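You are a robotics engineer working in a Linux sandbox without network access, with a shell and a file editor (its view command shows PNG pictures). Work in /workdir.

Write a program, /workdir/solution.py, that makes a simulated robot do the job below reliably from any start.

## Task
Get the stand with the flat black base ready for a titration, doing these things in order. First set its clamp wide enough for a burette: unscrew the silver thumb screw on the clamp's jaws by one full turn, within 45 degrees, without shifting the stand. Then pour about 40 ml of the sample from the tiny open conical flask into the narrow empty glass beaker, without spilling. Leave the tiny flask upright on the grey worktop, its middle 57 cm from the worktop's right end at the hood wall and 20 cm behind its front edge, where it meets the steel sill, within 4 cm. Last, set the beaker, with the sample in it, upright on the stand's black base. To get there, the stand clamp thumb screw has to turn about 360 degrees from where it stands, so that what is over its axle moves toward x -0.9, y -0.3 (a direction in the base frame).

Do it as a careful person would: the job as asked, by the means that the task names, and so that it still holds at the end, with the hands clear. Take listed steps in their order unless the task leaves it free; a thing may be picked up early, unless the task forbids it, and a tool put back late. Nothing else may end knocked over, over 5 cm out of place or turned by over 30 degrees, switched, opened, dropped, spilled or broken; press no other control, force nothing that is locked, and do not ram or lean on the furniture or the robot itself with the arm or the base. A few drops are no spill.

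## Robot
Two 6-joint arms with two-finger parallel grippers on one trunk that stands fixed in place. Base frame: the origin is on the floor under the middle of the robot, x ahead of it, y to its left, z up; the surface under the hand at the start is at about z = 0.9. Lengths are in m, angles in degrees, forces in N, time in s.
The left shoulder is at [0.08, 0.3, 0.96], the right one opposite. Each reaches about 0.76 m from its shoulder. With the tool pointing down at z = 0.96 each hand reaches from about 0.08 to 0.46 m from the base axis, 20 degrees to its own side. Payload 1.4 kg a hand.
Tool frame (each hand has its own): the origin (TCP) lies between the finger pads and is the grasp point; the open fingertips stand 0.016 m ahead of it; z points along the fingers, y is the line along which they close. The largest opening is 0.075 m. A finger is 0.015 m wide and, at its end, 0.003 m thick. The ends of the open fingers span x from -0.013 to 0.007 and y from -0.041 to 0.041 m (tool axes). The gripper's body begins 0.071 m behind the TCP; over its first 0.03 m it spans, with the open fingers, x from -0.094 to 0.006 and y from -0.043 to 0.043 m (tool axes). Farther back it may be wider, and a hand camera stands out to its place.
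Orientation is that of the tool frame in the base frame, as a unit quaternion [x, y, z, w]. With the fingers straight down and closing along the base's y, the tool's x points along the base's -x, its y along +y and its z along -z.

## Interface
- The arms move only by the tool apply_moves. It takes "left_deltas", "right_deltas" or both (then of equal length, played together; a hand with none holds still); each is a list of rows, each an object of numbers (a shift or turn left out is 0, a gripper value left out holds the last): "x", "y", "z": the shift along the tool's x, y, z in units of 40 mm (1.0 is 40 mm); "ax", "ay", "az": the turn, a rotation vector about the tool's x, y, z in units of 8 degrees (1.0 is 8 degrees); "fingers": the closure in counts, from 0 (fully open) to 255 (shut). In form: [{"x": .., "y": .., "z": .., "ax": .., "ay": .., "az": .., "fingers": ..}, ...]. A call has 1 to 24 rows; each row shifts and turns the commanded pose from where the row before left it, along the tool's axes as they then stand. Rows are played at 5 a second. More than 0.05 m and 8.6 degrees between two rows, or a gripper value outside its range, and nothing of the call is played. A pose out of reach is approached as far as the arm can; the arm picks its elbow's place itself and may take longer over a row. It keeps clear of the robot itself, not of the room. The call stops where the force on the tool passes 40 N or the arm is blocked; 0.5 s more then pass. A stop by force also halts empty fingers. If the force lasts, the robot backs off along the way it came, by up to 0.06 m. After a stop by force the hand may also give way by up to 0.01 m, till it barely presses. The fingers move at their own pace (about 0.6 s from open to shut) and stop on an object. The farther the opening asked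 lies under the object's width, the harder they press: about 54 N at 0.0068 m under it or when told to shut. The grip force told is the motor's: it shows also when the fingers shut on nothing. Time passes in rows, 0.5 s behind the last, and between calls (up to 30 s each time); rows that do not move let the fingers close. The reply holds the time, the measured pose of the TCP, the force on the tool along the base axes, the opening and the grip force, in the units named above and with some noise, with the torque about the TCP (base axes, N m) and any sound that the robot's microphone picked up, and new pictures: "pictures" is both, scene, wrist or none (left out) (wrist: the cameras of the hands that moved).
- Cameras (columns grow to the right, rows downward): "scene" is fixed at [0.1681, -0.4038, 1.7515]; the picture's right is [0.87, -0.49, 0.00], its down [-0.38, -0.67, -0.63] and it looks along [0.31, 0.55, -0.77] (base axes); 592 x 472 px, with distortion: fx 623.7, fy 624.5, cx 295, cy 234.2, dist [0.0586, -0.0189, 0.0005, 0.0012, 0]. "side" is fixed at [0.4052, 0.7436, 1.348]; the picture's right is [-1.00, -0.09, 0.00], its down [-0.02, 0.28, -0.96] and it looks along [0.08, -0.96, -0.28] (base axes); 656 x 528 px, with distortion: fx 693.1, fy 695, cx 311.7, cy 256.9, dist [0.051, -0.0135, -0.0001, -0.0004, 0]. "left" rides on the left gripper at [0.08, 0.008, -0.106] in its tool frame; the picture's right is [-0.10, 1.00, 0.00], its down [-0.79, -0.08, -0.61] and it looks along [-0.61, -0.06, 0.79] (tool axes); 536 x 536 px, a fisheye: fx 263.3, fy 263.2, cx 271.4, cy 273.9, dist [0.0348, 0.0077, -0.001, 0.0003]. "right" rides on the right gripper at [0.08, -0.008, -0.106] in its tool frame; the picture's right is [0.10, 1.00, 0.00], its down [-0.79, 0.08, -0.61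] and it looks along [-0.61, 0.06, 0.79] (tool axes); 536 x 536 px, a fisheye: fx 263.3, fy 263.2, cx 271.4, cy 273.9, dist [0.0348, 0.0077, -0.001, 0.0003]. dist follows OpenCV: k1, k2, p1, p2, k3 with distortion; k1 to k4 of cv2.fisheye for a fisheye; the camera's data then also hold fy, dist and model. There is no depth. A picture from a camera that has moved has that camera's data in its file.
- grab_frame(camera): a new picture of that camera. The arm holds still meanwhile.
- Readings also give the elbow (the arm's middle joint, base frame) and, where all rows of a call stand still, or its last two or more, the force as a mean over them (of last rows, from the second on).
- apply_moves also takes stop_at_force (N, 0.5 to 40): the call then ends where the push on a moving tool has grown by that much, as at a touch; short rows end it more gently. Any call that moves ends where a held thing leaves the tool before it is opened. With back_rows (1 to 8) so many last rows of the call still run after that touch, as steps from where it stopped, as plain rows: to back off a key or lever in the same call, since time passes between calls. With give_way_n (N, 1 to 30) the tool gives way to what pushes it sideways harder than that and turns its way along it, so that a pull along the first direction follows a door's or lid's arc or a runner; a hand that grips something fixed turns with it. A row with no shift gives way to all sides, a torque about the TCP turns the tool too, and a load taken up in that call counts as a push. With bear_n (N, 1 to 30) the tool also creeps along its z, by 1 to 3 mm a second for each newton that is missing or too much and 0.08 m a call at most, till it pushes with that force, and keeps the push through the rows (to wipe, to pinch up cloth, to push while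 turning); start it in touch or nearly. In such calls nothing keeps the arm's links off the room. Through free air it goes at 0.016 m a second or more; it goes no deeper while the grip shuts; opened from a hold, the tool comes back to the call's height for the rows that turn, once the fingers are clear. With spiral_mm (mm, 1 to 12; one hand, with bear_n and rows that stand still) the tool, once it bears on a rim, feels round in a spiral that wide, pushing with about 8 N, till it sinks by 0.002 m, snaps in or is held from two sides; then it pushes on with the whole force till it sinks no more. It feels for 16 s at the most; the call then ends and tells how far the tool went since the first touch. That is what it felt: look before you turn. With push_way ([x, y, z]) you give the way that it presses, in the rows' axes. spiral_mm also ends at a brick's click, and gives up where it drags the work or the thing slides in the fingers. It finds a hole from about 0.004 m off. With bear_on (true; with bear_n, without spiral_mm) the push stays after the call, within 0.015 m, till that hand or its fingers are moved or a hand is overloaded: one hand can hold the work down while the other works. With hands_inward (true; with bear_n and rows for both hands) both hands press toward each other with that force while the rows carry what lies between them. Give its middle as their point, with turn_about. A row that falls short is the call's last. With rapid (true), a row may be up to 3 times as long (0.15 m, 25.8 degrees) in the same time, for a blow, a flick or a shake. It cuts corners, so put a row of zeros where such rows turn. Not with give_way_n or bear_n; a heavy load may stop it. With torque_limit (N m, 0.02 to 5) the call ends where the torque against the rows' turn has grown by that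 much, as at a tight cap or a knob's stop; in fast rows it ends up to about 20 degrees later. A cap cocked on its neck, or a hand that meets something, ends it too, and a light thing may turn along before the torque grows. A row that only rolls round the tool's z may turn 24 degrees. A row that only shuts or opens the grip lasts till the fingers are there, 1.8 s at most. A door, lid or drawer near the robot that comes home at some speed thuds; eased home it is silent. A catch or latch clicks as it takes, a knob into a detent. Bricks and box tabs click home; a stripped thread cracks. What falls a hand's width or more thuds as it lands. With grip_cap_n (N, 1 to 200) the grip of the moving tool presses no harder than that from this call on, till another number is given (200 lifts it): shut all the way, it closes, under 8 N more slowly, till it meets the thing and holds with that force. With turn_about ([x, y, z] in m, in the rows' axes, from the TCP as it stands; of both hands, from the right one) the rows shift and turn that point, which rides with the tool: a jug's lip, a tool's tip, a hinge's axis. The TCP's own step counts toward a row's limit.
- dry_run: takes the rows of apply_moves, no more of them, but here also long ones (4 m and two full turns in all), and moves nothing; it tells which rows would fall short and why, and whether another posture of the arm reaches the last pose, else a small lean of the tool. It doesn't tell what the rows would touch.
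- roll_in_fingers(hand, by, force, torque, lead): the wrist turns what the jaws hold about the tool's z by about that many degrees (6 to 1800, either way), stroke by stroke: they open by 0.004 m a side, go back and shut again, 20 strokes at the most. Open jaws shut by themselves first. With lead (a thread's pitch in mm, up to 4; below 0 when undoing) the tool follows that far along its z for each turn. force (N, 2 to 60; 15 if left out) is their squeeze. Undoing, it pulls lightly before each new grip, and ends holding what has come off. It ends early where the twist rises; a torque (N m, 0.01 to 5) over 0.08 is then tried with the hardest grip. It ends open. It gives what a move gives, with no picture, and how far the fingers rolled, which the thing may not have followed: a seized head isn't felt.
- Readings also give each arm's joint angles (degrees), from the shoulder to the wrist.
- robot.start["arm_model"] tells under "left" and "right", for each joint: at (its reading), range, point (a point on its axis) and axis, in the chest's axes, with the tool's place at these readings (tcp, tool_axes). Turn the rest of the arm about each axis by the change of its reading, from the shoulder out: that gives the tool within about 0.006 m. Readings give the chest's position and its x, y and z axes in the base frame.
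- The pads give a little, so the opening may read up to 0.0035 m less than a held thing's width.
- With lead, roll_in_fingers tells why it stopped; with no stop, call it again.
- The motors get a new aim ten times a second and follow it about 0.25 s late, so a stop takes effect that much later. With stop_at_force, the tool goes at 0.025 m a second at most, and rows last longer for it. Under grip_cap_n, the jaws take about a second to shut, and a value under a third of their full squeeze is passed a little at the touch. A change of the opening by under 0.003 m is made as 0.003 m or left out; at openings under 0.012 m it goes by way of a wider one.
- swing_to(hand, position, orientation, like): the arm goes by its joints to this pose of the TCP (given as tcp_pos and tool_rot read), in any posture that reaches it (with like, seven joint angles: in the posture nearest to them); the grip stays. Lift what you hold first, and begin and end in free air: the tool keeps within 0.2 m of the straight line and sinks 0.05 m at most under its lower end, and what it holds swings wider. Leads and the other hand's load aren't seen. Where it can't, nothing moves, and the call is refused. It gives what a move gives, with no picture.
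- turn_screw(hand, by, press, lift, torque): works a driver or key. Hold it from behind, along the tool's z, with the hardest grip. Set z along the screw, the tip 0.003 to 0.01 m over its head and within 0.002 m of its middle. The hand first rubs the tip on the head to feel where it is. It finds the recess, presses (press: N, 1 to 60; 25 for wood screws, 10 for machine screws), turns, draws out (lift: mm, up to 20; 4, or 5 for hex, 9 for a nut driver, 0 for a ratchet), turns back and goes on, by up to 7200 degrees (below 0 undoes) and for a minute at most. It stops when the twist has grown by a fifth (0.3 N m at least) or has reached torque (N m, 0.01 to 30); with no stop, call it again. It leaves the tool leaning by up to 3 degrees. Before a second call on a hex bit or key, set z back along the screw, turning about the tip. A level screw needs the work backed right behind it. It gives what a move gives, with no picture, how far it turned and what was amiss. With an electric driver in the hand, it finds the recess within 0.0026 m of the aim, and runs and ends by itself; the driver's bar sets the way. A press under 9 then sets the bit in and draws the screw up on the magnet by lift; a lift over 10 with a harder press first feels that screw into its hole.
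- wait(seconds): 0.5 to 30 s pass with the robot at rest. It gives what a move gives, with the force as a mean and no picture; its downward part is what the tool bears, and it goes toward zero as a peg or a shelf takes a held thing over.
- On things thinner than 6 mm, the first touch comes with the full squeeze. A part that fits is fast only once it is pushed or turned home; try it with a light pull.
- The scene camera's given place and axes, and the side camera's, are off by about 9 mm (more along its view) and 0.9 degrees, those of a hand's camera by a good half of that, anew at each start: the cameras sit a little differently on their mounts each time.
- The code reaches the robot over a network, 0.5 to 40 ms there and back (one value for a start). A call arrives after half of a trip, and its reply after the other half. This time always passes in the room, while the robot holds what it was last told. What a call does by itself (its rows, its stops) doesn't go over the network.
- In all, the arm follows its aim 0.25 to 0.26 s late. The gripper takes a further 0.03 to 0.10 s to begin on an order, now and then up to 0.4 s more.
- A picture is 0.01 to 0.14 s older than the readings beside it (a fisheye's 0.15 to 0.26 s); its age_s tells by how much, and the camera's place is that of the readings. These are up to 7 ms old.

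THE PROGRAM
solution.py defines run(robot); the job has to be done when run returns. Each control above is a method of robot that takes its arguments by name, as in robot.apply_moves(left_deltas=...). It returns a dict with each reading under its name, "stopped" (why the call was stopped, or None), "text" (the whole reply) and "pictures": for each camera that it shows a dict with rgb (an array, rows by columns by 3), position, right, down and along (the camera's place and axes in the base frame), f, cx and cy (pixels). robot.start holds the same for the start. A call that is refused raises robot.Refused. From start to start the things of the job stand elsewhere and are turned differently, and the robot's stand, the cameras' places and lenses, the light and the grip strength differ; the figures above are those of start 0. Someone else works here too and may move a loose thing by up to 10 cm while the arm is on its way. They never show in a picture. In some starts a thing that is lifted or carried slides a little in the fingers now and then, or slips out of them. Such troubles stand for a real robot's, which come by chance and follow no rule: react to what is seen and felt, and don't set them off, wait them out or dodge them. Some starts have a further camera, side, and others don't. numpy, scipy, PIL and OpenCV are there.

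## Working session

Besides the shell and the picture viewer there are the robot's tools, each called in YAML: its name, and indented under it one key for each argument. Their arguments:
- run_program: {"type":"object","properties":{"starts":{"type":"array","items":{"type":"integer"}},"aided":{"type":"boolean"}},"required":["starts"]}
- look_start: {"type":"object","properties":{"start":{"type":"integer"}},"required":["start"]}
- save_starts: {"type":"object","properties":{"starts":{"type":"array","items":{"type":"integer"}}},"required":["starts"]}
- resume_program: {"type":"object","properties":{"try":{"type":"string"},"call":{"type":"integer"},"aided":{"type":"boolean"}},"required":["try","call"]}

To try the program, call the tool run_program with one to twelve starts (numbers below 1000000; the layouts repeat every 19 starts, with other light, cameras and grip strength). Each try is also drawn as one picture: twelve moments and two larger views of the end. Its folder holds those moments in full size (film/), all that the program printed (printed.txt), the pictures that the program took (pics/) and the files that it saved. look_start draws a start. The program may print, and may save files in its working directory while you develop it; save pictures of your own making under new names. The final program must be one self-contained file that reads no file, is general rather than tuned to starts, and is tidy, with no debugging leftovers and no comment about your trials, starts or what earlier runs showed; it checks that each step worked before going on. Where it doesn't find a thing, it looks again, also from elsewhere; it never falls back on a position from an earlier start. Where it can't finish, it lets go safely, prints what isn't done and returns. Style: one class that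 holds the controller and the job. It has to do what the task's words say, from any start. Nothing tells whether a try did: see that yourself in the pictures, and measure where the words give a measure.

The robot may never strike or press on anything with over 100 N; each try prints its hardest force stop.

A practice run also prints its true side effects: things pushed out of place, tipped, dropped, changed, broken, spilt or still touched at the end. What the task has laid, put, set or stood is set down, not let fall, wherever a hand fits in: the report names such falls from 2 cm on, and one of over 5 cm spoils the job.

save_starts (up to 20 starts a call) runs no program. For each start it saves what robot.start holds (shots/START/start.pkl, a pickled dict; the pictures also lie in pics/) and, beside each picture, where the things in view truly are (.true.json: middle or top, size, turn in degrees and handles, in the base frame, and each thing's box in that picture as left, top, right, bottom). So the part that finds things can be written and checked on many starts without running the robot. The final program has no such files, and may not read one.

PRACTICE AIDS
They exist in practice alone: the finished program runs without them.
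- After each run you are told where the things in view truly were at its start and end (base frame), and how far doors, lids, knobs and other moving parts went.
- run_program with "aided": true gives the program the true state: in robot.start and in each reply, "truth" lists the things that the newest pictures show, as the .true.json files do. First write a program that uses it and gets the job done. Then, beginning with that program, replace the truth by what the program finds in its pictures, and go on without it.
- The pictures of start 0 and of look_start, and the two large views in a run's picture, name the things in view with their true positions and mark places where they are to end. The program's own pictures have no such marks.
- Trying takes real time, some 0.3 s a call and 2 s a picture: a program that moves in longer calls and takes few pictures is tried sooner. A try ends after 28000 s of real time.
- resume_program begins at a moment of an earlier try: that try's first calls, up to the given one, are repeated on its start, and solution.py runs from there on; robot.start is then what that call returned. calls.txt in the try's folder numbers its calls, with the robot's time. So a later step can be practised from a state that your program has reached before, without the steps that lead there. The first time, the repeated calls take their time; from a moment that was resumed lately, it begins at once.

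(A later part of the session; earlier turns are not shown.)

```bash
cd /workdir/dev; cat h.py j.py harness.py m.py
```

```text
    # ---- Handling the glassware

    def clearances(self, poses, opening, apart_from=None):
        """How far the left hand and what it holds keep from all else, at each of the poses."""
        parts = [HAND_BULK] + [(part + opening / 2 * Y) * [1, side, 1] for part in FINGER_PARTS for side in (1, -1)]
        if self.held:
            parts += [self.hold + (circle(radius, np.arange(12) * np.pi / 6)[0] + height * Z) @ aim(0, self.held.pitch)
                      for radius, height, _ in self.held.rings]
        places, axes = map(np.array, zip(*poses))
        points = places[:, None] + np.vstack(parts) @ axes.transpose(0, 2, 1)
        gaps = np.minimum(self.surroundings.query(points, distance_upper_bound=0.04)[0], 0.04)
        for glass in (FLASK, BEAKER):
            if glass.name in self.feet and glass is not self.held and glass is not apart_from:
                x, y, z = np.moveaxis(points - self.feet[glass.name], -1, 0)
                radii = np.interp(z, *glass.profile.T[::-1]) + 0.003
                gaps = np.minimum(gaps, np.maximum(np.hypot(x, y) - radii, z - glass.height))
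        return gaps.min(1)

    def roomiest(self, choices, way_of, cost_of, opening, apart_from=None):
        """The choice whose way the left arm reaches with the most room and the least cost."""
        ways = [way_of(choice) for choice in choices]
        gaps = self.clearances(sum(ways, []), opening, apart_from).reshape(len(ways), -1)
        costs = (np.maximum(1 - gaps / 0.035, 0) ** 3).mean(1) + [cost_of(choice) for choice in choices]
        for index in np.argsort(costs):
            if gaps[index].min() > 0.004 and self.reaches("left", ways[index], spare=12.0):
                say('    roomiest', choices[index], (gaps[index] * 1000).round())
                return choices[index]
        raise Trouble("the left hand has no room at the glassware")

    def glass_pose(self, glass, foot, yaw, out=0.0):
        """The tool's pose that holds the glass at this place, or that share of the way in short of it."""
        R, (back, up) = aim(yaw, glass.pitch), glass.way_in
        hold = self.hold if self.held else glass.in_tool - glass.grip_height * Z @ R
        return foot - R @ hold + out * (up * Z - back * aim(yaw, 0)[:, 2]), R

    def held_place(self):
        """Where the held glass's foot is, and the hand's yaw."""
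        p, R = self.pose("left")
        return p + R @ self.hold, np.degrees(np.arctan2(R[1, 2], R[0, 2]))

    def check_grip(self):
        if abs(self.reading["left_grip_width"] - self.held.width) > 0.009 or "left the tool" in self.reading["text"]:
            name, self.held = self.held.name, None
            raise Mishap(f"the {name} is not between the fingers")

    def bear(self, poses):
        """Takes the held glass through the poses."""
        arrived = self.follow("left", poses)
        self.check_grip()
        if not arrived:
            raise Mishap(f"the arm was stopped with the {self.held.name}")

    def take(self, glass):
        """Grips the glass and lifts it a little. Keeps an eye on both glasses on the way to it."""
        other, foot = BEAKER if glass is FLASK else FLASK, self.feet[glass.name]

        def way_in(yaw):
            before, R = self.glass_pose(glass, foot, yaw, 1.0)
            over = np.r_[before[:2], foot[2] + 0.17]
            return [(over, R), ((over + before) / 2, R)] + [self.glass_pose(glass, foot, yaw, out) for out in (1.0, 0.5, 0.0)]

        yaw = self.roomiest(np.arange(-60, 21, 5), way_in, lambda yaw: abs(yaw + 20) / 1000, glass.opening, glass)
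        self.set_opening("left", glass.opening)
        for stage in (0, 2):
            self.move("left", *way_in(yaw)[stage], speed=0.08)
            self.reached_for = glass
            view = self.look("left")
            self.sight(other, view)
            foot = self.sight(glass, view)
        self.approach("left", way_in(yaw)[2][0], *way_in(yaw)[-1], within=0.004)
        self.sight(glass, self.look("left"))
        self.grip("left", glass.force)
        p, R = self.pose("left")
        self.held, self.hold = glass, (R.T @ (foot + glass.grip_height * Z - p)) * [1, 0, 1] - glass.grip_height * Z @ aim(0, glass.pitch)
        say('  grip', self.reading['left_grip_width'], self.reading['left_grip_force'], self.hold, truly(self))
        self.check_grip()
        self.arms["left"].load = glass.weight
        self.bear([self.glass_pose(glass, foot + share * CARRY_HEIGHT * Z, yaw) for share in eased(1.2)])

    def carry(self, goal, yaws):
        """Carries the held glass level to the goal, round what is in its way. Tells the hand's yaw there."""
        glass, (foot, yaw) = self.held, self.held_place()
        start = np.r_[foot[:2], goal[2], yaw]

        def way(choice, shares):
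            end = np.r_[goal, choice[0]]
            bend = (start + end) / 2 + [choice[1], choice[2], 0, choice[3] * (choice[0] - yaw)]
            points = [(1 - s) ** 2 * start + 2 * s * (1 - s) * bend + s * s * end for s in shares]
            return [self.glass_pose(glass, point[:3], point[3]) for point in points]

        choice = self.roomiest(grid(yaws, span(0.15, 0.05), span(0.15, 0.05), [-0.5, 0, 0.5]),
                               lambda choice: way(choice, np.linspace(0.1, 1, 10)),
                               lambda choice: abs(choice[0] + 25) / 1000 + np.hypot(*choice[1:3]) / 3 + abs(choice[3]) / 100,
                               glass.width)
        if goal[2] - foot[2] > 0.008:
            self.bear([self.glass_pose(glass, foot + share * (start[:3] - foot), yaw) for share in eased(0.8)])
        length = np.linalg.norm(goal - foot) + np.hypot(*choice[1:3]) / 2 + abs(choice[0] - yaw) / 400
        parts = int(np.ceil(length / 0.07))
        for part in range(parts):
            self.sight(BEAKER if glass is FLASK else FLASK, self.look("left"))
            self.bear(way(choice, (part + eased(0.6 + length / parts / 0.04)) / parts))
        return choice[0]

    def set_down(self):
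        """Lowers the held glass till something bears it."""
        glass, (foot, yaw) = self.held, self.held_place()
        for step in range(1, 12):
            self.bear([self.glass_pose(glass, foot - 0.005 * (step - 1 + share) * Z, yaw) for share in eased(0.6)])
            lag = self.held_place()[0][2] - foot[2] + 0.005 * step
            say('    down', step, round(lag * 1000, 1), truly(self))
            if lag > 0.006:
                self.arms["left"].load = 0.0
                self.feet[glass.name] = self.held_place()[0]
                self.move("left", *self.pose("left"))
                return
        raise Trouble(f"nothing bears the {glass.name}")

    def withdraw(self):
        """Sets down what the left hand holds, opens it and draws it clear of the glassware."""
        if self.held:
            self.set_down()
        glass, self.reached_for, self.held, self.arms["left"].load = self.reached_for, None, None, 0.0
        if glass:
            self.set_opening("left", glass.opening)
            p, R = self.pose("left")
            p = p + glass.way_in[1] * Z - glass.way_in[0] * unit(R[:, 2] * [1, 1, 0])
            self.move("left", p, speed=0.05)
            self.move("left", np.r_[p[:2], max(p[2], self.base[2] + 0.15)], speed=0.08)

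    # ---- Pouring

    def pour_pose(self, yaws, tilt):
        """The tool's pose that tips the flask sideways and a little forward, with its lip over the beaker.

        The hand keeps the first of the yaws while its camera hangs low, and then swings to the second."""
        yaw = np.interp(tilt, (25, 62), yaws)
        way = aim(yaw - 60, 0)[:, 2]
        tipped = turn(np.cross(Z, way), tilt)
        before, height = (np.interp(tilt, LIP_WAY[:, 0], column) for column in LIP_WAY.T[1:])
        foot = self.feet["beaker"] + height * Z - before * way - tipped @ (FLASK.height * Z + 0.0135 * way)
        R = tipped @ aim(yaw, FLASK.pitch)
        return foot - R @ self.hold, R

    def tip(self, yaws, tilt):
        start, self.tilt = self.tilt, tilt
        self.bear([self.pour_pose(yaws, start + share * (tilt - start)) for share in eased(0.6 + abs(tilt - start) / 15)])

    def liquid_level(self, glass, view, foot):
        """The height of the liquid's surface, which shows as a tinted disc, and how clearly it shows."""
        bands = np.log(ndimage.gaussian_filter(np.float32(view.rgb), (0.8, 0.8, 0)) + 5)
        tint = (bands[..., 1] + bands[..., 2]) / 2 - bands[..., 0] + 0 * view.grey
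        facing, heights, scores = np.arctan2(*(view.p - foot)[1::-1]), np.arange(0.002, 0.06, 0.00025), []
        for height in heights:
            points, ways = circle(np.interp(height, *glass.profile.T[::-1]) - glass.wall, facing + np.radians(span(70, 2.5)))
            pixels, outward = trace(view, foot + height * Z + points, ways)
            scores.append(np.median(np.nan_to_num(sample(tint, pixels - 1.2 * outward, np.nan) - sample(tint, pixels + 2 * outward, np.nan))))
        scores = ndimage.gaussian_filter1d(scores, 2)
        return heights[scores.argmax()], scores.max()

    def read_beaker(self):
        """How many ml the beaker is seen to hold."""
        view = self.look("left")
        level, clearness = self.liquid_level(BEAKER, view, self.sight(BEAKER, view))
        say('    level', round(self.tilt, 1), self.reading['t'], round(level * 1000, 2), round(clearness, 3), truly(self))
        return 1e6 * np.pi * BEAKER_BORE ** 2 * (level - BEAKER_BOTTOM) if clearness > 0.014 else 0.0

    def pour(self):
        yaws = self.roomiest(grid(np.arange(-70, 21, 10), np.arange(-70, -9, 5)),
                             lambda yaws: [self.pour_pose(yaws, tilt) for tilt in np.linspace(0, 108, 10)],
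                             lambda yaws: abs(yaws[0] + 25) / 1000 + abs(yaws[1] + 45) / 1000, FLASK.width, BEAKER)
        p, R = self.pour_pose(yaws, 0)
        self.carry(p + R @ self.hold, yaws[:1])
        self.tilt = 0.0
        try:
            for tilt in (25, 50):
                self.sight(BEAKER, self.look("left"))
                self.tip(yaws, tilt)
            self.feet["beaker"] = self.sight(BEAKER, self.look("left"))
            self.poured = self.read_beaker()
            self.tip(yaws, 62)
            while self.poured < DOSE - 1.5 and self.tilt < 108:
                self.tip(yaws, self.tilt + np.clip((DOSE - self.poured) / 5, 0.7, 3))
                self.call("wait", seconds=1.5)
                self.poured = self.read_beaker()
                if self.poured > 0:
                    self.call("wait", seconds=2.5)
                    self.poured = self.read_beaker()
            self.tip(yaws, 50)
            self.poured = self.read_beaker()
        finally:
            if self.held:
                self.tip(yaws, 0)

    # ---- The job

    def park(self, hand):
        self.move(hand, np.array([0.25, 0.3 if hand == "left" else -0.3, 1.12]), aim(0, 55))

    def survey(self):
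        """Calibrates the arms and finds the stand and the worktop's corner, from other places if it must."""
        for hand in HANDS:
            p = self.pose(hand)[0]
            self.move(hand, np.array([min(p[0], 0.33), p[1], 1.08]), aim(0, 65))
        for shift in ([0, 0, 0], [-0.03, 0.03, 0.04], [-0.05, -0.03, 0.02]):
            views = []
            for hand, side in zip(HANDS, (1, -1)):
                views += self.view_from(hand, [((row[:3] + shift) * [1, side, 1], aim(*row[3:] * [side, 1, side])) for row in SURVEY])
                self.park(hand)
            self.calibrate(views)
            self.base = self.find_base(views)
            self.corner = None if self.base is None else self.map_worktop(views)
            if self.corner is not None:
                return
        raise Trouble("the stand or the worktop's edges were not found")

    def persist(self, step):
        """Does a step with the glassware, anew after each mishap."""
        for _ in range(5):
            try:
                return step()
            except Mishap as mishap:
                say('MISHAP', mishap, self.reading['t'], truly(self))
                last = mishap
                self.withdraw()
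        raise last

    def put(self, goal, lift):
        yaws = [yaw for yaw in range(-60, 11, 10) if self.reaches("left", [self.glass_pose(self.held, goal + 0.09 * Z, yaw, 1.0)], 8)]
        self.carry(goal + lift * Z, yaws)
        self.withdraw()

    def serve_sample(self):
        views = self.survey_glassware((self.feet["flask"] + self.feet["beaker"]) / 2)
        for view in views:
            say('  flask level', self.liquid_level(FLASK, view, self.sight(FLASK, view)))
        self.take(FLASK)
        if self.poured < DOSE - 5:
            self.pour()
        self.put(self.corner + FLASK_FROM_CORNER, CARRY_HEIGHT)

    def stand_beaker(self):
        views = self.survey_glassware(self.feet["beaker"])
        for view in views:
            say('  beaker level', self.liquid_level(BEAKER, view, self.sight(BEAKER, view)))
        say('  base', self.base, self.fit_base(views, self.base))
        self.take(BEAKER)
        self.put(self.base[:3] + rot(self.base[3] * Z) @ BEAKER_ON_BASE, 0.016)

    def work(self):
        self.survey()
        if SCREW:
            self.unscrew_clamp()
            self.park("right")
        foot = self.base[:3] - BASE_HEIGHT * Z
        self.feet = {glass.name: self.find_glass(glass, self.views[:8], foot + 0.1 * Y, 0.23)[0] for glass in (FLASK, BEAKER)}
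        self.persist(self.serve_sample)
        self.persist(self.stand_beaker)
        self.park("left")


import pickle as _pk, time as _tm
np.set_printoptions(precision=4,suppress=True,linewidth=200)
class Rec:
    def __init__(s,robot):
        s.r=robot; s.start=robot.start; s.Refused=robot.Refused; s.f=open('log.pkl','wb'); _pk.dump(robot.start,s.f); s.n=0
    def __getattr__(s,name):
        def f(**kw):
            r=getattr(s.r,name)(**kw); s.n+=1; _pk.dump((name,kw,r),s.f); s.f.flush(); return r
        return f
_dbg=[None]
def say(*a):
    if _dbg[0] is None: _dbg[0]=open('dbg.txt','w')
    print(*a,file=_dbg[0],flush=True)
SCREW=False;TURN=360;STROKES=16
def tr(j,name='stand clamp thumb screw'):
    for t in j.reading.get('truth') or []:
        if t['name']==name: return t
    return {}
def truly(j):
    return ' '.join('%s%s/%s/%s'%(n[0],t['centre'],t['tilt'],t['foot_top_z'][0]) for n in('tiny conical flask','narrow beaker') if (t:=tr(j,n)))
def dbg(j,tag,ang,err=None):
    p,R=j.pose('right'); P,_=j.stroke_pose(ang)
    say('  ',tag,round(ang),j.reading['t'],'w',j.reading['right_grip_width'],j.reading['right_grip_force'],'err',(((p-P)@R if err is None else err)*1000).round(1))
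def run(robot):
    TitrationSetup(Rec(robot)).work()
```

```bash
cd /workdir/dev; cat s.py c.py v.py; cat build.sh; cat ld.py
```

```text
    # ---- The stand and the worktop

    def top_view(self, views, xs, ys, height):
        """The colours of a level plane, as the median over the views."""
        points, layers = grid(xs, ys, [height]).reshape(len(xs), len(ys), 3), []
        for view in views:
            pixels = project(view, points)
            unknown = 0 * sample(view.grey, pixels, np.nan)
            layers.append(np.stack([sample(np.float32(band), pixels) + unknown for band in np.moveaxis(view.rgb, 2, 0)], -1))
        return np.ma.median(np.ma.masked_invalid(layers), 0).filled(np.nan)

    @staticmethod
    def base_outline(place, eye):
        """The outline of the stand's base from the eye; place is the middle of its top and its yaw."""
        axes, points, ways = rot(place[3] * Z), [], []
        for outward, way, reach in ((X, Y, 0.036), (Y, -X, 0.07), (-X, -Y, 0.036), (-Y, X, 0.07)):
            top, foot = (place[:3] + axes @ (outward * size * [1, 1, 0] - size * Z) for size in (BASE_TOP, BASE_FOOT))
            side_shows = (eye - top) @ np.cross(axes @ way, top - foot) > 0
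            points.append((foot if side_shows else top) + np.outer(np.linspace(-reach, reach, 16), axes @ way))
            ways.append(np.tile(axes @ way, (16, 1)))
        return np.vstack(points), np.vstack(ways)

    def fit_base(self, views, place, reaches=(8, 5, 3, 2)):
        """Refines the base's place by its edges. Also tells which share of them was found."""
        start, slack = place, np.array([0.02, 0.02, 0.01, 0.1])
        for reach in reaches:
            found = []
            for view in views:
                points, ways = self.base_outline(place, view.p)
                pixels, normals = trace(view, points, ways)
                edges, heights = snap_to_edges(view.grey, pixels, normals, reach)
                local = (points - place[:3]) @ rot(place[3] * Z)
                found.append((view, local, edges, normals, np.minimum(heights / 20, 1), np.isfinite(sample(view.grey, pixels, np.nan))))

            def misses(guess):
                return np.concatenate([(guess - start) / slack] + [
                    ((project(view, guess[:3] + local @ rot(-guess[3] * Z)) - edges) * normals).sum(1) * weights
                    for view, local, edges, normals, weights, _ in found])

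            place = optimize.least_squares(misses, place, loss="cauchy", x_scale=slack).x
        return place, sum(each[4].sum() for each in found) / max(sum(each[5].sum() for each in found), 30)

    def find_base(self, views):
        """Looks for a black plate of the base's size on the worktop."""
        xs, ys = np.arange(0.25, 0.9, 0.004), np.arange(-0.6, 0.5, 0.004)
        shade = np.log(np.nan_to_num(self.top_view(views, xs, ys, WORKTOP + 0.01).max(2), nan=80) + 10).astype(np.float32)
        cells, best = grid(span(0.14, 0.004), span(0.14, 0.004), [0]), (-np.inf, None)
        for yaw in np.radians(span(45, 3)):
            beyond = (np.abs(cells @ rot(yaw * Z)) - BASE_FOOT)[:, :2].max(1).reshape(71, 71)
            inside, around = beyond < -0.004, (beyond > 0.004) & (beyond < 0.02)
            contrast = cv2.filter2D(shade, -1, around / around.sum() - inside / inside.sum())
            i, j = np.unravel_index(contrast.argmax(), contrast.shape)
            best = max(best, (contrast[i, j], [xs[i], ys[j], WORKTOP + BASE_HEIGHT, yaw]))
        place, share = self.fit_base(views, np.array(best[1]))
        say('base',best[0],place,share)
        return place if best[0] > 0.4 and share > 0.4 else None

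    def map_worktop(self, views):
        """Tells bare worktop by its hue, as it is round the stand's base, and notes what stands on it.

        Gives the corner where its front edge meets its right end, or None."""
        xs, ys = self.base[0] + np.arange(-0.3, 0.3, CELL), self.base[1] + np.arange(-0.8, 0.5, CELL)
        cells = grid(xs, ys, [self.base[2] - BASE_HEIGHT]).reshape(len(xs), len(ys), 3)
        from_base, layers = (np.abs((cells - self.base[:3]) @ rot(self.base[3] * Z)) - BASE_FOOT)[..., :2].max(2), []
        for hand in HANDS:
            colours = np.log([self.top_view([view], xs, ys, cells[0, 0, 2]) + 10 for view in views if view.hand == hand])
            hues = colours[..., 2] - colours[..., 0]
            layers += list(hues - np.nanmedian(hues[:, (from_base > 0.015) & (from_base < 0.05)]))
        odd = np.abs(ndimage.median_filter(np.ma.median(np.ma.masked_invalid(layers), 0).filled(1.0), 3))
        bare = ndimage.binary_opening(odd < 0.035, np.ones((3, 3)))
        rows = np.flatnonzero(bare[:, np.abs(ys - self.base[1]) < 0.25].mean(1) > 0.4)
        if len(rows) == 0:
            return None
        columns = np.flatnonzero(bare[rows[0]:].sum(0) * CELL > 0.03)
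        say('corner', xs[rows[0]] - self.base[0], ys[columns[0]] - self.base[1], (odd[rows[0]:, columns[0] - 15] < 1).mean())
        if columns[0] < 15 or (odd[rows[0]:, columns[0] - 15] < 1).mean() < 0.3:
            return None
        taken = ndimage.binary_opening(odd > 0.06, np.ones((3, 3))) & (from_base > 0.025) & (cells[..., 0] > xs[rows[0]])
        depths = ndimage.distance_transform_edt(ndimage.binary_closing(taken, np.ones((5, 5))), (CELL / 3, CELL))
        heights = np.where(depths > 0, 0.08 + 4 * depths, 0.01 * (from_base < 0))[::2, ::2]
        things = [cells[::2, ::2][heights >= height] + height * Z for height in np.arange(0.005, 0.4, 0.015)]
        self.surroundings = spatial.KDTree(np.vstack(things + [self.base[:3] + STAND_PARTS @ rot(-self.base[3] * Z)]))
        return cells[rows[0], columns[0]]

    # ---- The thumb screw

    def wing_outline(self, angle, eye):
        """The outline of the screw's wing from the eye, about its middle; at angle zero it stands upright."""
        axes, points, ways = turn(self.axle, angle) @ np.column_stack([Z, self.axle, np.cross(Z, self.axle)]), [], []
        for along, count in enumerate((10, 5, 1)):
            i, j = (along + 1) % 3, (along + 2) % 3
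            for signs in grid([1, -1], [1, -1]):
                faces = axes[:, [i, j]] * signs
                if ((eye - self.wing) @ faces).prod() < 0:
                    offsets = 0.9 * WING[along] * ((2 * np.arange(count) + 1) / count - 1)
                    points.append(faces @ WING[[i, j]] + np.outer(offsets, axes[:, along]))
                    ways.append(np.tile(axes[:, along], (count, 1)))
        return np.vstack(points), np.vstack(ways)

    @staticmethod
    def edge_likeness(view, pixels, normals):
        """Between 0 and 1: how clearly the picture has an edge at each pixel, square to its normal."""
        across = step_across(view.grey, pixels, normals)
        along = step_across(view.grey, pixels, normals[..., ::-1] * [1, -1])
        return across ** 2 / (across ** 2 + 3 * along ** 2 + 15 ** 2)

    def wing_scores(self, view, angles, reach):
        """How well the wing fits the picture, by angle and by its shift in half pixels (columns, rows)."""
        offsets = span(reach, 0.5)
        shifts, scores = grid(offsets, offsets)[:, None], []
        for angle in angles:
            points, ways = self.wing_outline(angle, view.p)
            pixels, normals = trace(view, self.wing + points, ways)
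            scores.append(self.edge_likeness(view, pixels + shifts, normals).mean(1))
        return np.reshape(scores, (len(angles), len(offsets), len(offsets)))

    def locate_wing(self, views, reach=0.012):
        """Searches round the expected place for the wing's middle and angle. Tells how well it fits."""
        angles, shifts = np.arange(0, 180, 5), grid(*[span(reach, 0.0005)] * 3)
        total = -0.03 * (shifts ** 2).sum(1) / reach ** 2
        for view in views:
            moved = project(view, self.wing + shifts) - project(view, self.wing)
            pixels = np.ceil(np.abs(moved).max())
            scores = ndimage.grey_dilation(self.wing_scores(view, angles, pixels), structure=SLACK)
            total = total + scores[:, *np.int32(np.round(2 * (moved + pixels))).T] / len(views)
        angle, shift = np.unravel_index(total.argmax(), total.shape)
        far = np.linalg.norm(shifts - shifts[shift], axis=1) > 0.004
        say('wing',total.max(),total[:,far].max(),shifts[shift],angles[angle])
        self.wing = self.wing + shifts[shift]
        return angles[angle], total.max()

    def screw_pose(self, rise, roll=0.0, back=0.0, slant=SLANT):
        """The tool's pose with the wing between its pads, or drawn back from there, rise degrees round the axle."""
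        radial = turn(self.axle, rise) @ Z
        y = np.cross(self.axle, radial)
        z = -turn(y, slant) @ self.axle
        R = np.column_stack([np.cross(y, z), y, z]) @ turn(Z, roll)
        return self.wing - R @ WING_IN_TOOL + back * (radial + 0.12 * self.axle), R

    def stroke_pose(self, angle, back=0.0, further=0.0):
        """The pose at which the pads stand at this angle round the axle; a roll makes up what the arm lacks.

        further turns that pose on about the axle with no change of the roll."""
        rise = np.interp(angle, STROKE, self.rises)
        roll = np.degrees(np.arctan(np.tan(np.radians(rise - angle)) / np.cos(np.radians(SLANT))))
        return self.screw_pose(rise + further, roll, back)

    def view_screw(self, back):
        return self.view_from("right", [self.stroke_pose(angle, back) for angle in np.linspace(*STROKE[::-1], 3)])

    def survey_screw(self):
        """Looks at the screw from afar and from near. Tells the wing's angle."""
        for _ in range(3):
            self.move("right", *self.screw_pose(60, 0.0, 0.14, 80))
            self.set_opening("right", OPEN)
            views = self.view_from("right", [self.screw_pose(rise, 0.0, 0.075, 80) for rise in (54, 76, 98)])
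            views += self.view_screw(0.04)
            self.calibrate(views)
            self.set_opening("right", WING_OPENING)
            angle, score = self.locate_wing(views, 0.008)
            if score > 0.42:
                return angle
        raise Trouble("the thumb screw was not found")

    def work_screw(self, angle, left):
        """Pinches the wing and turns it one stroke. Tells how far it should have gone.

        A pinch swings the wing flat to the pads, so where that would turn it back, it is taken by its ends."""
        ahead = (angle - STROKE[0]) % 180
        start = STROKE[0] + (ahead if ahead < 60 else ahead - 88 if ahead < 115 else 0)
        start = max(start, STROKE[0] - 17)
        swing = (start - angle + 90) % 180 - 90
        self.approach("right", self.stroke_pose(start, 0.025)[0], *self.stroke_pose(start), within=0.003)
        dbg(self, 'ready', start)
        widths = [self.grip("right", 20.0 if abs(swing) > 65 else 12.0)]
        dbg(self, 'pinched', start)
        by_ends, gone = widths[0] > 0.012, 0.0

        def pose_after(sweep, back=0.0):
            return self.stroke_pose(start, back, sweep) if by_ends else self.stroke_pose(start + sweep, back)

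        if widths[0] > 0.001:
            room = self.rises[1] - np.interp(start, STROKE, self.rises) if by_ends else STROKE[1] - start
            sweep = np.clip(left if by_ends else left - swing, 1, room)
            sweeps = sweep * eased(1.5 + sweep / 20)
            self.follow("right", [pose_after(each) for each in sweeps])
            gone = max(sweeps, key=lambda each: np.trace(pose_after(each)[1].T @ self.pose("right")[1]))
            widths.append(self.call("wait", seconds=1.0)["right_grip_width"])
        dbg(self, 'turned', start + gone, (self.pose("right")[0] - pose_after(gone)[0]) @ pose_after(gone)[1])
        self.set_opening("right", WING_OPENING)
        self.move("right", *pose_after(gone, 0.025), speed=0.035)
        return gone + swing * any(0.001 < width < 0.012 for width in widths)

    def unscrew_clamp(self):
        self.axle = rot(self.base[3] * Z) @ np.cross(Z, SCREW_TOP_MOVES)
        self.wing = self.base[:3] + rot(self.base[3] * Z) @ WING_OVER_BASE
        lowest = [rise for rise in range(54, 70) if self.reaches("right", [self.screw_pose(rise, 45, -0.012)])]
        self.rises = min(lowest, default=70), TOP_RISE
        angle = self.survey_screw()
        goal = angle + TURN
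        for _ in range(STROKES):
            if goal - angle < 20:
                break
            expected = angle + self.work_screw(angle, goal - angle)
            seen, score = self.locate_wing(self.view_screw(0.025), 0.003)
            if score < 0.4 or abs((seen - expected + 90) % 180 - 90) > 25:
                seen = self.survey_screw()
            angle = expected + (seen - expected + 110) % 180 - 110
            say('ANGLE', expected - goal + TURN, 'turned', angle - goal + TURN, tr(self).get('now'))
        self.move("right", *self.screw_pose(60, 0.0, 0.14, 80))
        if abs(goal - angle) > 40:
            raise Trouble(f"the thumb screw has turned by {angle - goal + 360:.0f} degrees")

    # ---- The glassware

    @staticmethod
    def glass_outline(glass, eye):
        """The silhouette and the rings of a glass, seen from the eye; all in the glass's own axes."""
        corners, ways = along_line(glass.profile, 0.003)
        radii, heights, slopes = corners[:, 0], corners[:, 1], ways[:, 0] / ways[:, 1]
        cosines = (radii + slopes * (eye[2] - heights)) / np.hypot(eye[0], eye[1])
        shown, facing = np.abs(cosines) < 1, np.arctan2(eye[1], eye[0])
        points, ways = [], []
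        for side in (1, -1):
            angles = facing + side * np.arccos(cosines[shown])
            points.append(np.column_stack([radii[shown] * np.cos(angles), radii[shown] * np.sin(angles), heights[shown]]))
            ways.append(unit(np.cross(np.column_stack([np.cos(angles), np.sin(angles), -slopes[shown]]), eye - points[-1])))
        for radius, height, reach in glass.rings:
            ring, along = circle(radius, facing + np.radians(span(reach, np.degrees(0.003 / radius))))
            points.append(ring + height * Z)
            ways.append(along)
        return np.vstack(points), np.vstack(ways)

    @staticmethod
    def edge_maps(view, blur):
        """How clearly the picture has an edge near each pixel, for each of twelve directions of its normal."""
        down, right = (np.nan_to_num(ndimage.gaussian_filter(view.grey, 0.9, order=order)) for order in ((1, 0), (0, 1)))
        maps = []
        for angle in np.arange(12) * np.pi / 12:
            across, along = right * np.cos(angle) + down * np.sin(angle), down * np.cos(angle) - right * np.sin(angle)
            maps.append(cv2.GaussianBlur(across ** 2 / (across ** 2 + 6 * along ** 2 + 1.5 ** 2), (0, 0), blur))
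        return np.pad(np.array(maps) - np.mean(maps, 0), ((0, 0), (1, 1), (1, 1)))

    def glass_scores(self, glass, views, centres, shifts, blur):
        """Places round the centres, and how well the pictures show the glass standing at each of them."""
        scores = np.zeros((len(centres), len(shifts)))
        for view in views:
            maps = self.edge_maps(view, blur)
            for score, centre in zip(scores, centres):
                points, ways = self.glass_outline(glass, view.p - centre)
                pixels, normals = trace(view, centre + points, ways)
                kinds = np.int32(np.round(np.arctan2(normals[:, 1], normals[:, 0]) * 12 / np.pi)) % 12
                slopes = np.array([project(view, centre + points + 0.001 * axis) - pixels for axis in np.eye(3)]) / 0.001
                spots = np.clip(pixels + np.tensordot(shifts, slopes, 1) + 1.5, 0, np.array(maps.shape[:0:-1]) - 1).astype(int)
                score += maps[kinds, spots[..., 1], spots[..., 0]].mean(1) / len(views)
        return (centres[:, None] + shifts).reshape(-1, 3), scores.ravel()

    def find_glass(self, glass, views, around, reach, rise=0.005):
        """The foot of the glass within reach of a place, and how well it fits there."""
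        centres = around + grid(span(reach, 0.021), span(reach, 0.021), [0])
        places, scores = self.glass_scores(glass, views, centres, grid(span(0.009, 0.003), span(0.009, 0.003), [0]), 1.2)
        shifts = grid(span(0.004, 0.0005), span(0.004, 0.0005), span(rise, 0.001))
        places, scores = self.glass_scores(glass, views, places[scores.argmax()][None], shifts, 0.6)
        return places[scores.argmax()], scores.max()

    def sight(self, glass, view):
        """Finds the glass anew near its known place, if that is in view. Raises Mishap where it is gone."""
        foot = self.feet[glass.name]
        shown = np.isfinite(sample(view.grey, project(view, foot + self.glass_outline(glass, view.p - foot)[0]), np.nan)).mean()
        if shown < 0.55:
            return foot
        foot, score = self.find_glass(glass, [view], foot, 0, rise=0)
        say('      sight', glass.name, round(shown, 2), round(score / shown, 3), ((foot - self.feet[glass.name]) * 1000).round(1))
        if score < 0.14 * shown:
            raise Mishap(f"the {glass.name} is not where it was")
        return foot

    def survey_glassware(self, middle):
        """Looks at the worktop round a place from several sides, and from farther off if a glass is not found."""
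        self.set_opening("left", OPEN)
        for distance in (0.22, 0.26, 0.3):
            poses = [(middle + 0.04 * Z - aim(*angles) @ ([0.05, 0, -0.106] + distance * Z), aim(*angles))
                     for angles in ((-12, 32), (-38, 48), (0, 56))]
            views = self.view_from("left", [pose for pose, gap in zip(poses, self.clearances(poses, OPEN)) if gap > 0.01])
            if len(views) < 2:
                continue
            self.calibrate(views)
            found = {glass.name: self.find_glass(glass, views, middle, 0.19) for glass in (FLASK, BEAKER)}
            say('  glassware', len(views), found, truly(self))
            if min(score for _, score in found.values()) > 0.16:
                self.feet = {name: foot for name, (foot, _) in found.items()}
                return views
        raise Trouble("the flask and the beaker were not both found standing")
#!/bin/bash
cd /workdir/dev; cat "$@" > ../solution.py; python3 -m py_compile ../solution.py
# replay a run through the present solution.py, with hooks
import sys,time,os,pickle; sys.path.insert(0,'/workdir')
from solution import *
import solution as S, rp
from vw import tile
S.say=print
def loadrun(run,groups=(16,6),fresh=False):
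    """calibrated job; groups = numbers of consecutive hand views that go into calibrate (None entries skip one)"""
    r=rp.Replay(run); j=TitrationSetup(r); cache=rp.rundir(run)+'/calib%s.pkl'%'_'.join(map(str,groups))
    def nxt():
        while r.n<len(r.L) and not(r.L[r.n][0]=='grab_frame' and r.L[r.n][1]['camera'] in HANDS): j.reading.update(r.L[r.n][2]); r.n+=1
        return r.L[r.n][1]['camera'] if r.n<len(r.L) else None
    def look():
        h=nxt()
        if h is None: return None
        v=j.look(h); v.call=r.n; v.tool=j.pose(h); v.truth={t['name']:t for t in j.reading.get('truth') or []}; v.t=j.reading['t']; return v
    if os.path.exists(cache) and not fresh:
        j.views=[look() for k in range(sum(groups))]
        A,P=pickle.load(open(cache,'rb')); j.calibrated=True
        for h in HANDS: j.arms[h].errors,j.arms[h].mount=A[h]
        for v,(p,R) in zip(j.views,P): v.p,v.R=p,R; j.blank_hand(v)
    else:
        for n in groups: j.calibrate([look() for k in range(n)])
        pickle.dump(({h:(a.errors,a.mount) for h,a in j.arms.items()},[(v.p,v.R) for v in j.views]),open(cache,'wb'))
    later=[]
    while (v:=look()): later.append(v)
    j.truth={t['name']:t for t in r.start.get('truth') or []}
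    return j,later
def crop(v,P,scale,size=(310,300),pts=None,gain=1,label='',up=True):
    c=project(v,P); u=project(v,np.asarray(P)+0.001*Z)-c; ang=np.degrees(np.arctan2(u[0],-u[1])) if up else 0
    M=cv2.getRotationMatrix2D(tuple(map(float,c)),ang,scale); M[:,2]+=np.array(size)/2-c
    im=cv2.warpAffine(np.ascontiguousarray(v.rgb[...,::-1]),M,size,flags=cv2.INTER_CUBIC); im=(255*(im/255)**(1/gain)).astype(np.uint8)
    for k,Q in enumerate([] if pts is None else pts if isinstance(pts,list) else [pts]):
        for u in project(v,Q).reshape(-1,2): cv2.circle(im,tuple(np.round(M@[*u,1]).astype(int)),1,[(0,0,255),(0,255,0),(255,0,255)][k%3],-1)
    cv2.putText(im,label,(3,14),0,0.45,(0,255,255),1)
    return im
def fingers(v):
    c=along_line(FINGER_OUTLINE+v.opening/2*Y,0.002)[0]; c=np.vstack([c,c*[1,-1,1]]); return v.tool[0]+c@v.tool[1].T
```

run_program:
  starts: [17,33,53,29]
  aided: true

```text
start 17: the program ran to its end; ended at 205 s after 122 calls; force stops 0; side effects: none; picture: runs/018_start17/film.png
truly, at the start (base frame, m): stand clamp thumb screw middle [0.557, -0.092, 1.11], turned to 0.0 degrees (shut 0.0, open 720.0); tiny conical flask middle [0.5, 0.162, 0.953], turned 173.0 degrees; narrow beaker middle [0.442, 0.062, 0.941], turned -109.0 degrees; hood worktop middle [0.725, 0.905, 0.885], turned -90.0 degrees; retort stand base top [0.517, -0.087, 0.919], turned -90.0 degrees; spare hose middle [0.427, -0.26, 0.892]; pliers middle [0.471, -0.341, 0.907], turned 173.0 degrees; pliers handle middle [0.457, -0.368, 0.907], turned to -0.0 degrees (shut 0.0, open 24.0); funnel adaptor middle [0.58, -0.329, 1.059], turned -90.0 degrees; filter flask middle [0.58, -0.321, 0.975], turned -90.0 degrees; funnel clamp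 middle [0.58, -0.366, 1.09], turned -90.0 degrees; white wipe middle [0.492, -0.436, 0.901], its own corners [[0.436, -0.409, 0.901], [0.439, -0.409, 0.902], [0.548, -0.412, 0.902], [0.545, -0.412, 0.901]], 55% lying open; filter funnel middle [0.58, -0.322, 1.167], turned -62.0 degrees; pump plug middle [0.291, -0.505, 0.985], turned -117.0 degrees; spout cap middle [0.615, -0.414, 1.032], turned -172.0 degrees; cold water valve middle [0.28, -0.501, 1.135], turned to 180.0 degrees (shut 0.0, open 180.0)
truly, at the end (base frame, m): stand clamp thumb screw middle [0.557, -0.092, 1.11], turned to 0.0 degrees (shut 0.0, open 720.0); tiny conical flask middle [0.6, 0.111, 0.953], turned 173.0 degrees; narrow beaker middle [0.505, -0.082, 0.961], turned -113.0 degrees; hood worktop middle [0.725, 0.905, 0.885], turned -90.0 degrees; retort stand base top [0.517, -0.087, 0.919], turned -90.0 degrees; cold water valve middle [0.28, -0.501, 1.135], turned to 180.0 degrees (shut 0.0, open 180.0); air valve middle [0.28, -0.501, 1.209], turned to -0.0 degrees (shut 0.0, open 180.0); heat knob middle [0.429, 0.335, 0.966], turned to 0.0 degrees (shut 0.0, open 270.0); pump plug middle [0.291, -0.505, 0.985], turned -117.0 degrees; nitrogen valve middle [0.28, -0.501, 1.279], turned to -0.0 degrees (shut 0.0, open 180.0); stir knob middle [0.429, 0.24, 0.966], turned to 90.0 degrees (shut 0.0, open 270.0); spare hose middle [0.427, -0.26, 0.892]; pliers middle [0.471, -0.341, 0.907], turned 173.0 degrees; pliers handle middle [0.457, -0.368, 0.907], turned to -0.0 degrees (shut 0.0, open 24.0); large flask middle [0.548, 0.29, 1.101], turned -104.0 degrees; thermometer middle [0.548, 0.286, 1.166], turned -135.0 degrees
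truly, parts that move: stand clamp thumb screw turns from 0 (shut) to 720 (open) degrees: 0 at the start, 0 to 0 on the way, 0 at the end; pliers handle turns from 0 (shut) to 24 (open) degrees: -0 at the start, -0 to -0 on the way, -0 at the end; cold water valve turns from 0 (shut) to 180 (open) degrees: 180 at the start, 180 to 180 on the way, 180 at the end; air valve turns from 0 (shut) to 180 (open) degrees: -0 at the start, -0 to -0 on the way, -0 at the end; stir knob turns from 0 (shut) to 270 (open) degrees: 90 at the start, 90 to 90 on the way, 90 at the end; heat knob turns from 0 (shut) to 270 (open) degrees: 0 at the start, 0 to 0 on the way, 0 at the end; stand clamp jaw turns from 0 (shut) to 55 (open) degrees: 0.1 at the start, 0.1 to 0.1 on the way, 0.1 at the end; hotplate power switch turns from -11 (shut) to 11 (open) degrees: 11 at the start, 11 to 11 on the way, 11 at the end

start 33: the program ran to its end; ended at 260 s after 157 calls; force stops 0; side effects: none; picture: runs/018_start33/film.png
truly, at the start (base frame, m): stand clamp thumb screw middle [0.557, -0.192, 1.11], turned to 0.0 degrees (shut 0.0, open 720.0); tiny conical flask middle [0.48, 0.057, 0.953], turned 92.0 degrees; narrow beaker middle [0.507, -0.033, 0.941], turned -87.0 degrees; hood worktop middle [0.725, 0.805, 0.885], turned -90.0 degrees; retort stand base top [0.517, -0.187, 0.919], turned -90.0 degrees; heat knob middle [0.429, 0.235, 0.966], turned to 0.0 degrees (shut 0.0, open 270.0); pump plug middle [0.291, -0.605, 0.985], turned -117.0 degrees; cold water valve middle [0.28, -0.601, 1.135], turned to 180.0 degrees (shut 0.0, open 180.0); stir knob middle [0.429, 0.14, 0.966], turned to 90.0 degrees (shut 0.0, open 270.0); air valve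 middle [0.28, -0.601, 1.209], turned to -0.0 degrees (shut 0.0, open 180.0); pliers handle middle [0.457, -0.468, 0.907], turned to -0.0 degrees (shut 0.0, open 24.0); spare hose middle [0.427, -0.36, 0.892]; hotplate stirrer middle [0.513, 0.188, 1.15], turned -90.0 degrees; pliers middle [0.471, -0.441, 0.907], turned 173.0 degrees; large flask middle [0.548, 0.19, 1.101], turned -104.0 degrees; nitrogen valve middle [0.28, -0.601, 1.279], turned to -0.0 degrees (shut 0.0, open 180.0)
truly, at the end (base frame, m): stand clamp thumb screw middle [0.557, -0.192, 1.11], turned to 0.0 degrees (shut 0.0, open 720.0); tiny conical flask middle [0.607, 0.006, 0.953], turned 82.0 degrees; narrow beaker middle [0.472, -0.167, 0.961], turned -166.0 degrees; hood worktop middle [0.725, 0.805, 0.885], turned -90.0 degrees; retort stand base top [0.517, -0.187, 0.919], turned -90.0 degrees; heat knob middle [0.429, 0.235, 0.966], turned to 0.0 degrees (shut 0.0, open 270.0); spare hose middle [0.427, -0.36, 0.892]; cold water valve middle [0.28, -0.601, 1.135], turned to 180.0 degrees (shut 0.0, open 180.0); stand clamp jaw middle [0.527, -0.174, 1.109], turned to 0.1 degrees (shut 0.0, open 55.0); stir knob middle [0.429, 0.14, 0.966], turned to 90.0 degrees (shut 0.0, open 270.0); air valve middle [0.28, -0.601, 1.209], turned to -0.0 degrees (shut 0.0, open 180.0); pliers middle [0.471, -0.441, 0.907], turned 173.0 degrees; pump plug middle [0.291, -0.605, 0.985], turned -117.0 degrees; pliers handle middle [0.457, -0.468, 0.907], turned to -0.0 degrees (shut 0.0, open 24.0); nitrogen valve middle [0.28, -0.601, 1.279], turned to -0.0 degrees (shut 0.0, open 180.0); large flask middle [0.548, 0.19, 1.101], turned -104.0 degrees
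truly, parts that move: stand clamp thumb screw turns from 0 (shut) to 720 (open) degrees: 0 at the start, 0 to 0 on the way, 0 at the end; heat knob turns from 0 (shut) to 270 (open) degrees: 0 at the start, 0 to 0 on the way, 0 at the end; cold water valve turns from 0 (shut) to 180 (open) degrees: 180 at the start, 180 to 180 on the way, 180 at the end; stir knob turns from 0 (shut) to 270 (open) degrees: 90 at the start, 90 to 90 on the way, 90 at the end; air valve turns from 0 (shut) to 180 (open) degrees: -0 at the start, -0 to -0 on the way, -0 at the end; pliers handle turns from 0 (shut) to 24 (open) degrees: -0 at the start, -0 to -0 on the way, -0 at the end; nitrogen valve turns from 0 (shut) to 180 (open) degrees: -0 at the start, -0 to -0 on the way, -0 at the end; stand clamp jaw turns from 0 (shut) to 55 (open) degrees: 0.1 at the start, 0.1 to 0.1 on the way, 0.1 at the end

start 53: the program crashed; ended at 432 s after 271 calls; force stops 0; side effects: none; picture: runs/018_start53/film.png
truly, at the start (base frame, m): stand clamp thumb screw middle [0.557, -0.092, 1.11], turned to 0.0 degrees (shut 0.0, open 720.0); tiny conical flask middle [0.531, 0.153, 0.953], turned 106.0 degrees; narrow beaker middle [0.433, 0.092, 0.941], turned 78.0 degrees; hood worktop middle [0.725, 0.905, 0.885], turned -90.0 degrees; retort stand base top [0.517, -0.087, 0.919], turned -90.0 degrees; heat knob middle [0.429, 0.335, 0.966], turned to 0.0 degrees (shut 0.0, open 270.0); pliers middle [0.471, -0.341, 0.907], turned 173.0 degrees; spare hose middle [0.427, -0.26, 0.892]; stir knob middle [0.429, 0.24, 0.966], turned to 90.0 degrees (shut 0.0, open 270.0); pliers handle middle [0.457, -0.368, 0.907], turned to -0.0 degrees (shut 0.0, open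 24.0); funnel adaptor middle [0.58, -0.329, 1.059], turned -90.0 degrees; filter flask middle [0.58, -0.321, 0.975], turned -90.0 degrees; funnel clamp middle [0.58, -0.366, 1.09], turned -90.0 degrees; white wipe middle [0.492, -0.436, 0.901], its own corners [[0.436, -0.409, 0.901], [0.439, -0.409, 0.902], [0.548, -0.412, 0.902], [0.545, -0.412, 0.901]], 55% lying open; filter funnel middle [0.58, -0.322, 1.167], turned -62.0 degrees; hotplate stirrer middle [0.513, 0.288, 1.15], turned -90.0 degrees
truly, at the end (base frame, m): stand clamp thumb screw middle [0.557, -0.092, 1.11], turned to 0.0 degrees (shut 0.0, open 720.0); tiny conical flask middle [0.612, 0.104, 0.953], turned 99.0 degrees; narrow beaker middle [0.443, 0.093, 0.941], turned 78.0 degrees; hood worktop middle [0.725, 0.905, 0.885], turned -90.0 degrees; retort stand base top [0.517, -0.087, 0.919], turned -90.0 degrees; stir knob middle [0.429, 0.241, 0.966], turned to 90.0 degrees (shut 0.0, open 270.0); cold water valve middle [0.28, -0.501, 1.135], turned to 180.0 degrees (shut 0.0, open 180.0); hotplate power switch middle [0.499, 0.208, 0.929], turned to 11.0 degrees (shut -11.0, open 11.0); air valve middle [0.28, -0.501, 1.209], turned to -0.0 degrees (shut 0.0, open 180.0); stand clamp jaw middle [0.527, -0.074, 1.109], turned to 0.1 degrees (shut 0.0, open 55.0); pump plug middle [0.291, -0.505, 0.985], turned -117.0 degrees; retort stand middle [0.529, -0.065, 1.21], turned -90.0 degrees; nitrogen valve middle [0.28, -0.501, 1.279], turned to -0.0 degrees (shut 0.0, open 180.0); large flask middle [0.548, 0.29, 1.101], turned -104.0 degrees; heat knob middle [0.429, 0.336, 0.966], turned to 0.0 degrees (shut 0.0, open 270.0); hotplate stirrer middle [0.513, 0.288, 1.15], turned -90.0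 degrees
truly, parts that move: stand clamp thumb screw turns from 0 (shut) to 720 (open) degrees: 0 at the start, 0 to 0 on the way, 0 at the end; heat knob turns from 0 (shut) to 270 (open) degrees: 0 at the start, 0 to 0 on the way, 0 at the end; stir knob turns from 0 (shut) to 270 (open) degrees: 90 at the start, 90 to 90 on the way, 90 at the end; pliers handle turns from 0 (shut) to 24 (open) degrees: -0 at the start, -0 to -0 on the way, -0 at the end; cold water valve turns from 0 (shut) to 180 (open) degrees: 180 at the start, 180 to 180 on the way, 180 at the end; air valve turns from 0 (shut) to 180 (open) degrees: -0 at the start, -0 to -0 on the way, -0 at the end; stand clamp jaw turns from 0 (shut) to 55 (open) degrees: 0.1 at the start, 0.1 to 0.1 on the way, 0.1 at the end; hotplate power switch turns from -11 (shut) to 11 (open) degrees: 11 at the start, 11 to 11 on the way, 11 at the end
Traceback (most recent call last):
  File "solution.py", line 1105, in run
    TitrationSetup(Rec(robot)).work()
    ~~~~~~~~~~~~~~~~~~~~~~~~~~~~~~~^^
  File "solution.py", line 1077, in work
    self.persist(self.stand_beaker)
    ~~~~~~~~~~~~^^^^^^^^^^^^^^^^^^^
  File "solution.py", line 1045, in persist
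    raise last
  File "solution.py", line 1040, in persist
    return step()
  File "solution.py", line 1067, in stand_beaker
    self.put(self.base[:3] + rot(self.base[3] * Z) @ BEAKER_ON_BASE, 0.016)
    ~~~~~~~~^^^^^^^^^^^^^^^^^^^^^^^^^^^^^^^^^^^^^^^^^^^^^^^^^^^^^^^^^^^^^^^
  File "solution.py", line 1049, in put
    self.carry(goal + lift * Z, yaws)
    ~~~~~~~~~~^^^^^^^^^^^^^^^^^^^^^^^
  File "solution.py", line 920, in carry
    self.sight(BEAKER if glass is FLASK else FLASK, self.look("left"))
    ~~~~~~~~~~^^^^^^^^^^^^^^^^^^^^^^^^^^^^^^^^^^^^^^^^^^^^^^^^^^^^^^^^
  File "solution.py", line 801, in sight
    raise Mishap(f"the {glass.name} is not where it was")
<run_path>.Mishap: the flask is not where it was

start 29: the program ran to its end; ended at 253 s after 154 calls; force stops 0; side effects: none; picture: runs/018_start29/film.png
truly, at the start (base frame, m): stand clamp thumb screw middle [0.607, -0.142, 1.11], turned to 0.0 degrees (shut 0.0, open 720.0); tiny conical flask middle [0.542, 0.096, 0.953], turned 89.0 degrees; narrow beaker middle [0.48, 0.0, 0.941], turned -90.0 degrees; hood worktop middle [0.775, 0.855, 0.885], turned -90.0 degrees; retort stand base top [0.567, -0.137, 0.919], turned -90.0 degrees; spare hose middle [0.477, -0.312, 0.892]; heat knob middle [0.479, 0.285, 0.966], turned to 0.0 degrees (shut 0.0, open 270.0); stir knob middle [0.479, 0.19, 0.966], turned to 90.0 degrees (shut 0.0, open 270.0); pliers middle [0.521, -0.391, 0.907], turned 173.0 degrees; pliers handle middle [0.507, -0.418, 0.907], turned to -0.0 degrees (shut 0.0, open 24.0); hotplate stirrer middle [0.563, 0.238, 1.15], turned -90.0 degrees; pump plug middle [0.341, -0.555, 0.985], turned -117.0 degrees; hotplate power switch middle [0.549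, 0.158, 0.929], turned to 11.0 degrees (shut -11.0, open 11.0); white wipe middle [0.542, -0.486, 0.901], its own corners [[0.486, -0.459, 0.901], [0.489, -0.459, 0.902], [0.598, -0.462, 0.902], [0.595, -0.462, 0.901]], 55% lying open; filter flask middle [0.63, -0.371, 0.975], turned -90.0 degrees; retort stand middle [0.579, -0.115, 1.21], turned -90.0 degrees
truly, at the end (base frame, m): stand clamp thumb screw middle [0.607, -0.142, 1.11], turned to 0.0 degrees (shut 0.0, open 720.0); tiny conical flask middle [0.66, 0.055, 0.953], turned 84.0 degrees; narrow beaker middle [0.551, -0.132, 0.961], turned -90.0 degrees; hood worktop middle [0.775, 0.855, 0.885], turned -90.0 degrees; retort stand base top [0.567, -0.137, 0.919], turned -90.0 degrees; cold water valve middle [0.33, -0.551, 1.135], turned to 180.0 degrees (shut 0.0, open 180.0); air valve middle [0.33, -0.551, 1.209], turned to -0.0 degrees (shut 0.0, open 180.0); heat knob middle [0.479, 0.285, 0.966], turned to 0.0 degrees (shut 0.0, open 270.0); stir knob middle [0.479, 0.19, 0.966], turned to 90.0 degrees (shut 0.0, open 270.0); nitrogen valve middle [0.33, -0.551, 1.279], turned to -0.0 degrees (shut 0.0, open 180.0); pump plug middle [0.341, -0.555, 0.985], turned -117.0 degrees; spare hose middle [0.477, -0.312, 0.892]; pliers middle [0.521, -0.391, 0.907], turned 173.0 degrees; pliers handle middle [0.507, -0.418, 0.907], turned to -0.0 degrees (shut 0.0, open 24.0); large flask middle [0.598, 0.24, 1.101], turned -104.0 degrees; thermometer middle [0.598, 0.236, 1.166], turned -135.0 degrees
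truly, parts that move: stand clamp thumb screw turns from 0 (shut) to 720 (open) degrees: 0 at the start, 0 to 0 on the way, 0 at the end; heat knob turns from 0 (shut) to 270 (open) degrees: 0 at the start, 0 to 0 on the way, 0 at the end; stir knob turns from 0 (shut) to 270 (open) degrees: 90 at the start, 90 to 90 on the way, 90 at the end; pliers handle turns from 0 (shut) to 24 (open) degrees: -0 at the start, -0 to -0 on the way, -0 at the end; hotplate power switch turns from -11 (shut) to 11 (open) degrees: 11 at the start, 11 to 11 on the way, 11 at the end; cold water valve turns from 0 (shut) to 180 (open) degrees: 180 at the start, 180 to 180 on the way, 180 at the end; air valve turns from 0 (shut) to 180 (open) degrees: -0 at the start, -0 to -0 on the way, -0 at the end; nitrogen valve turns from 0 (shut) to 180 (open) degrees: -0 at the start, -0 to -0 on the way, -0 at the end
```

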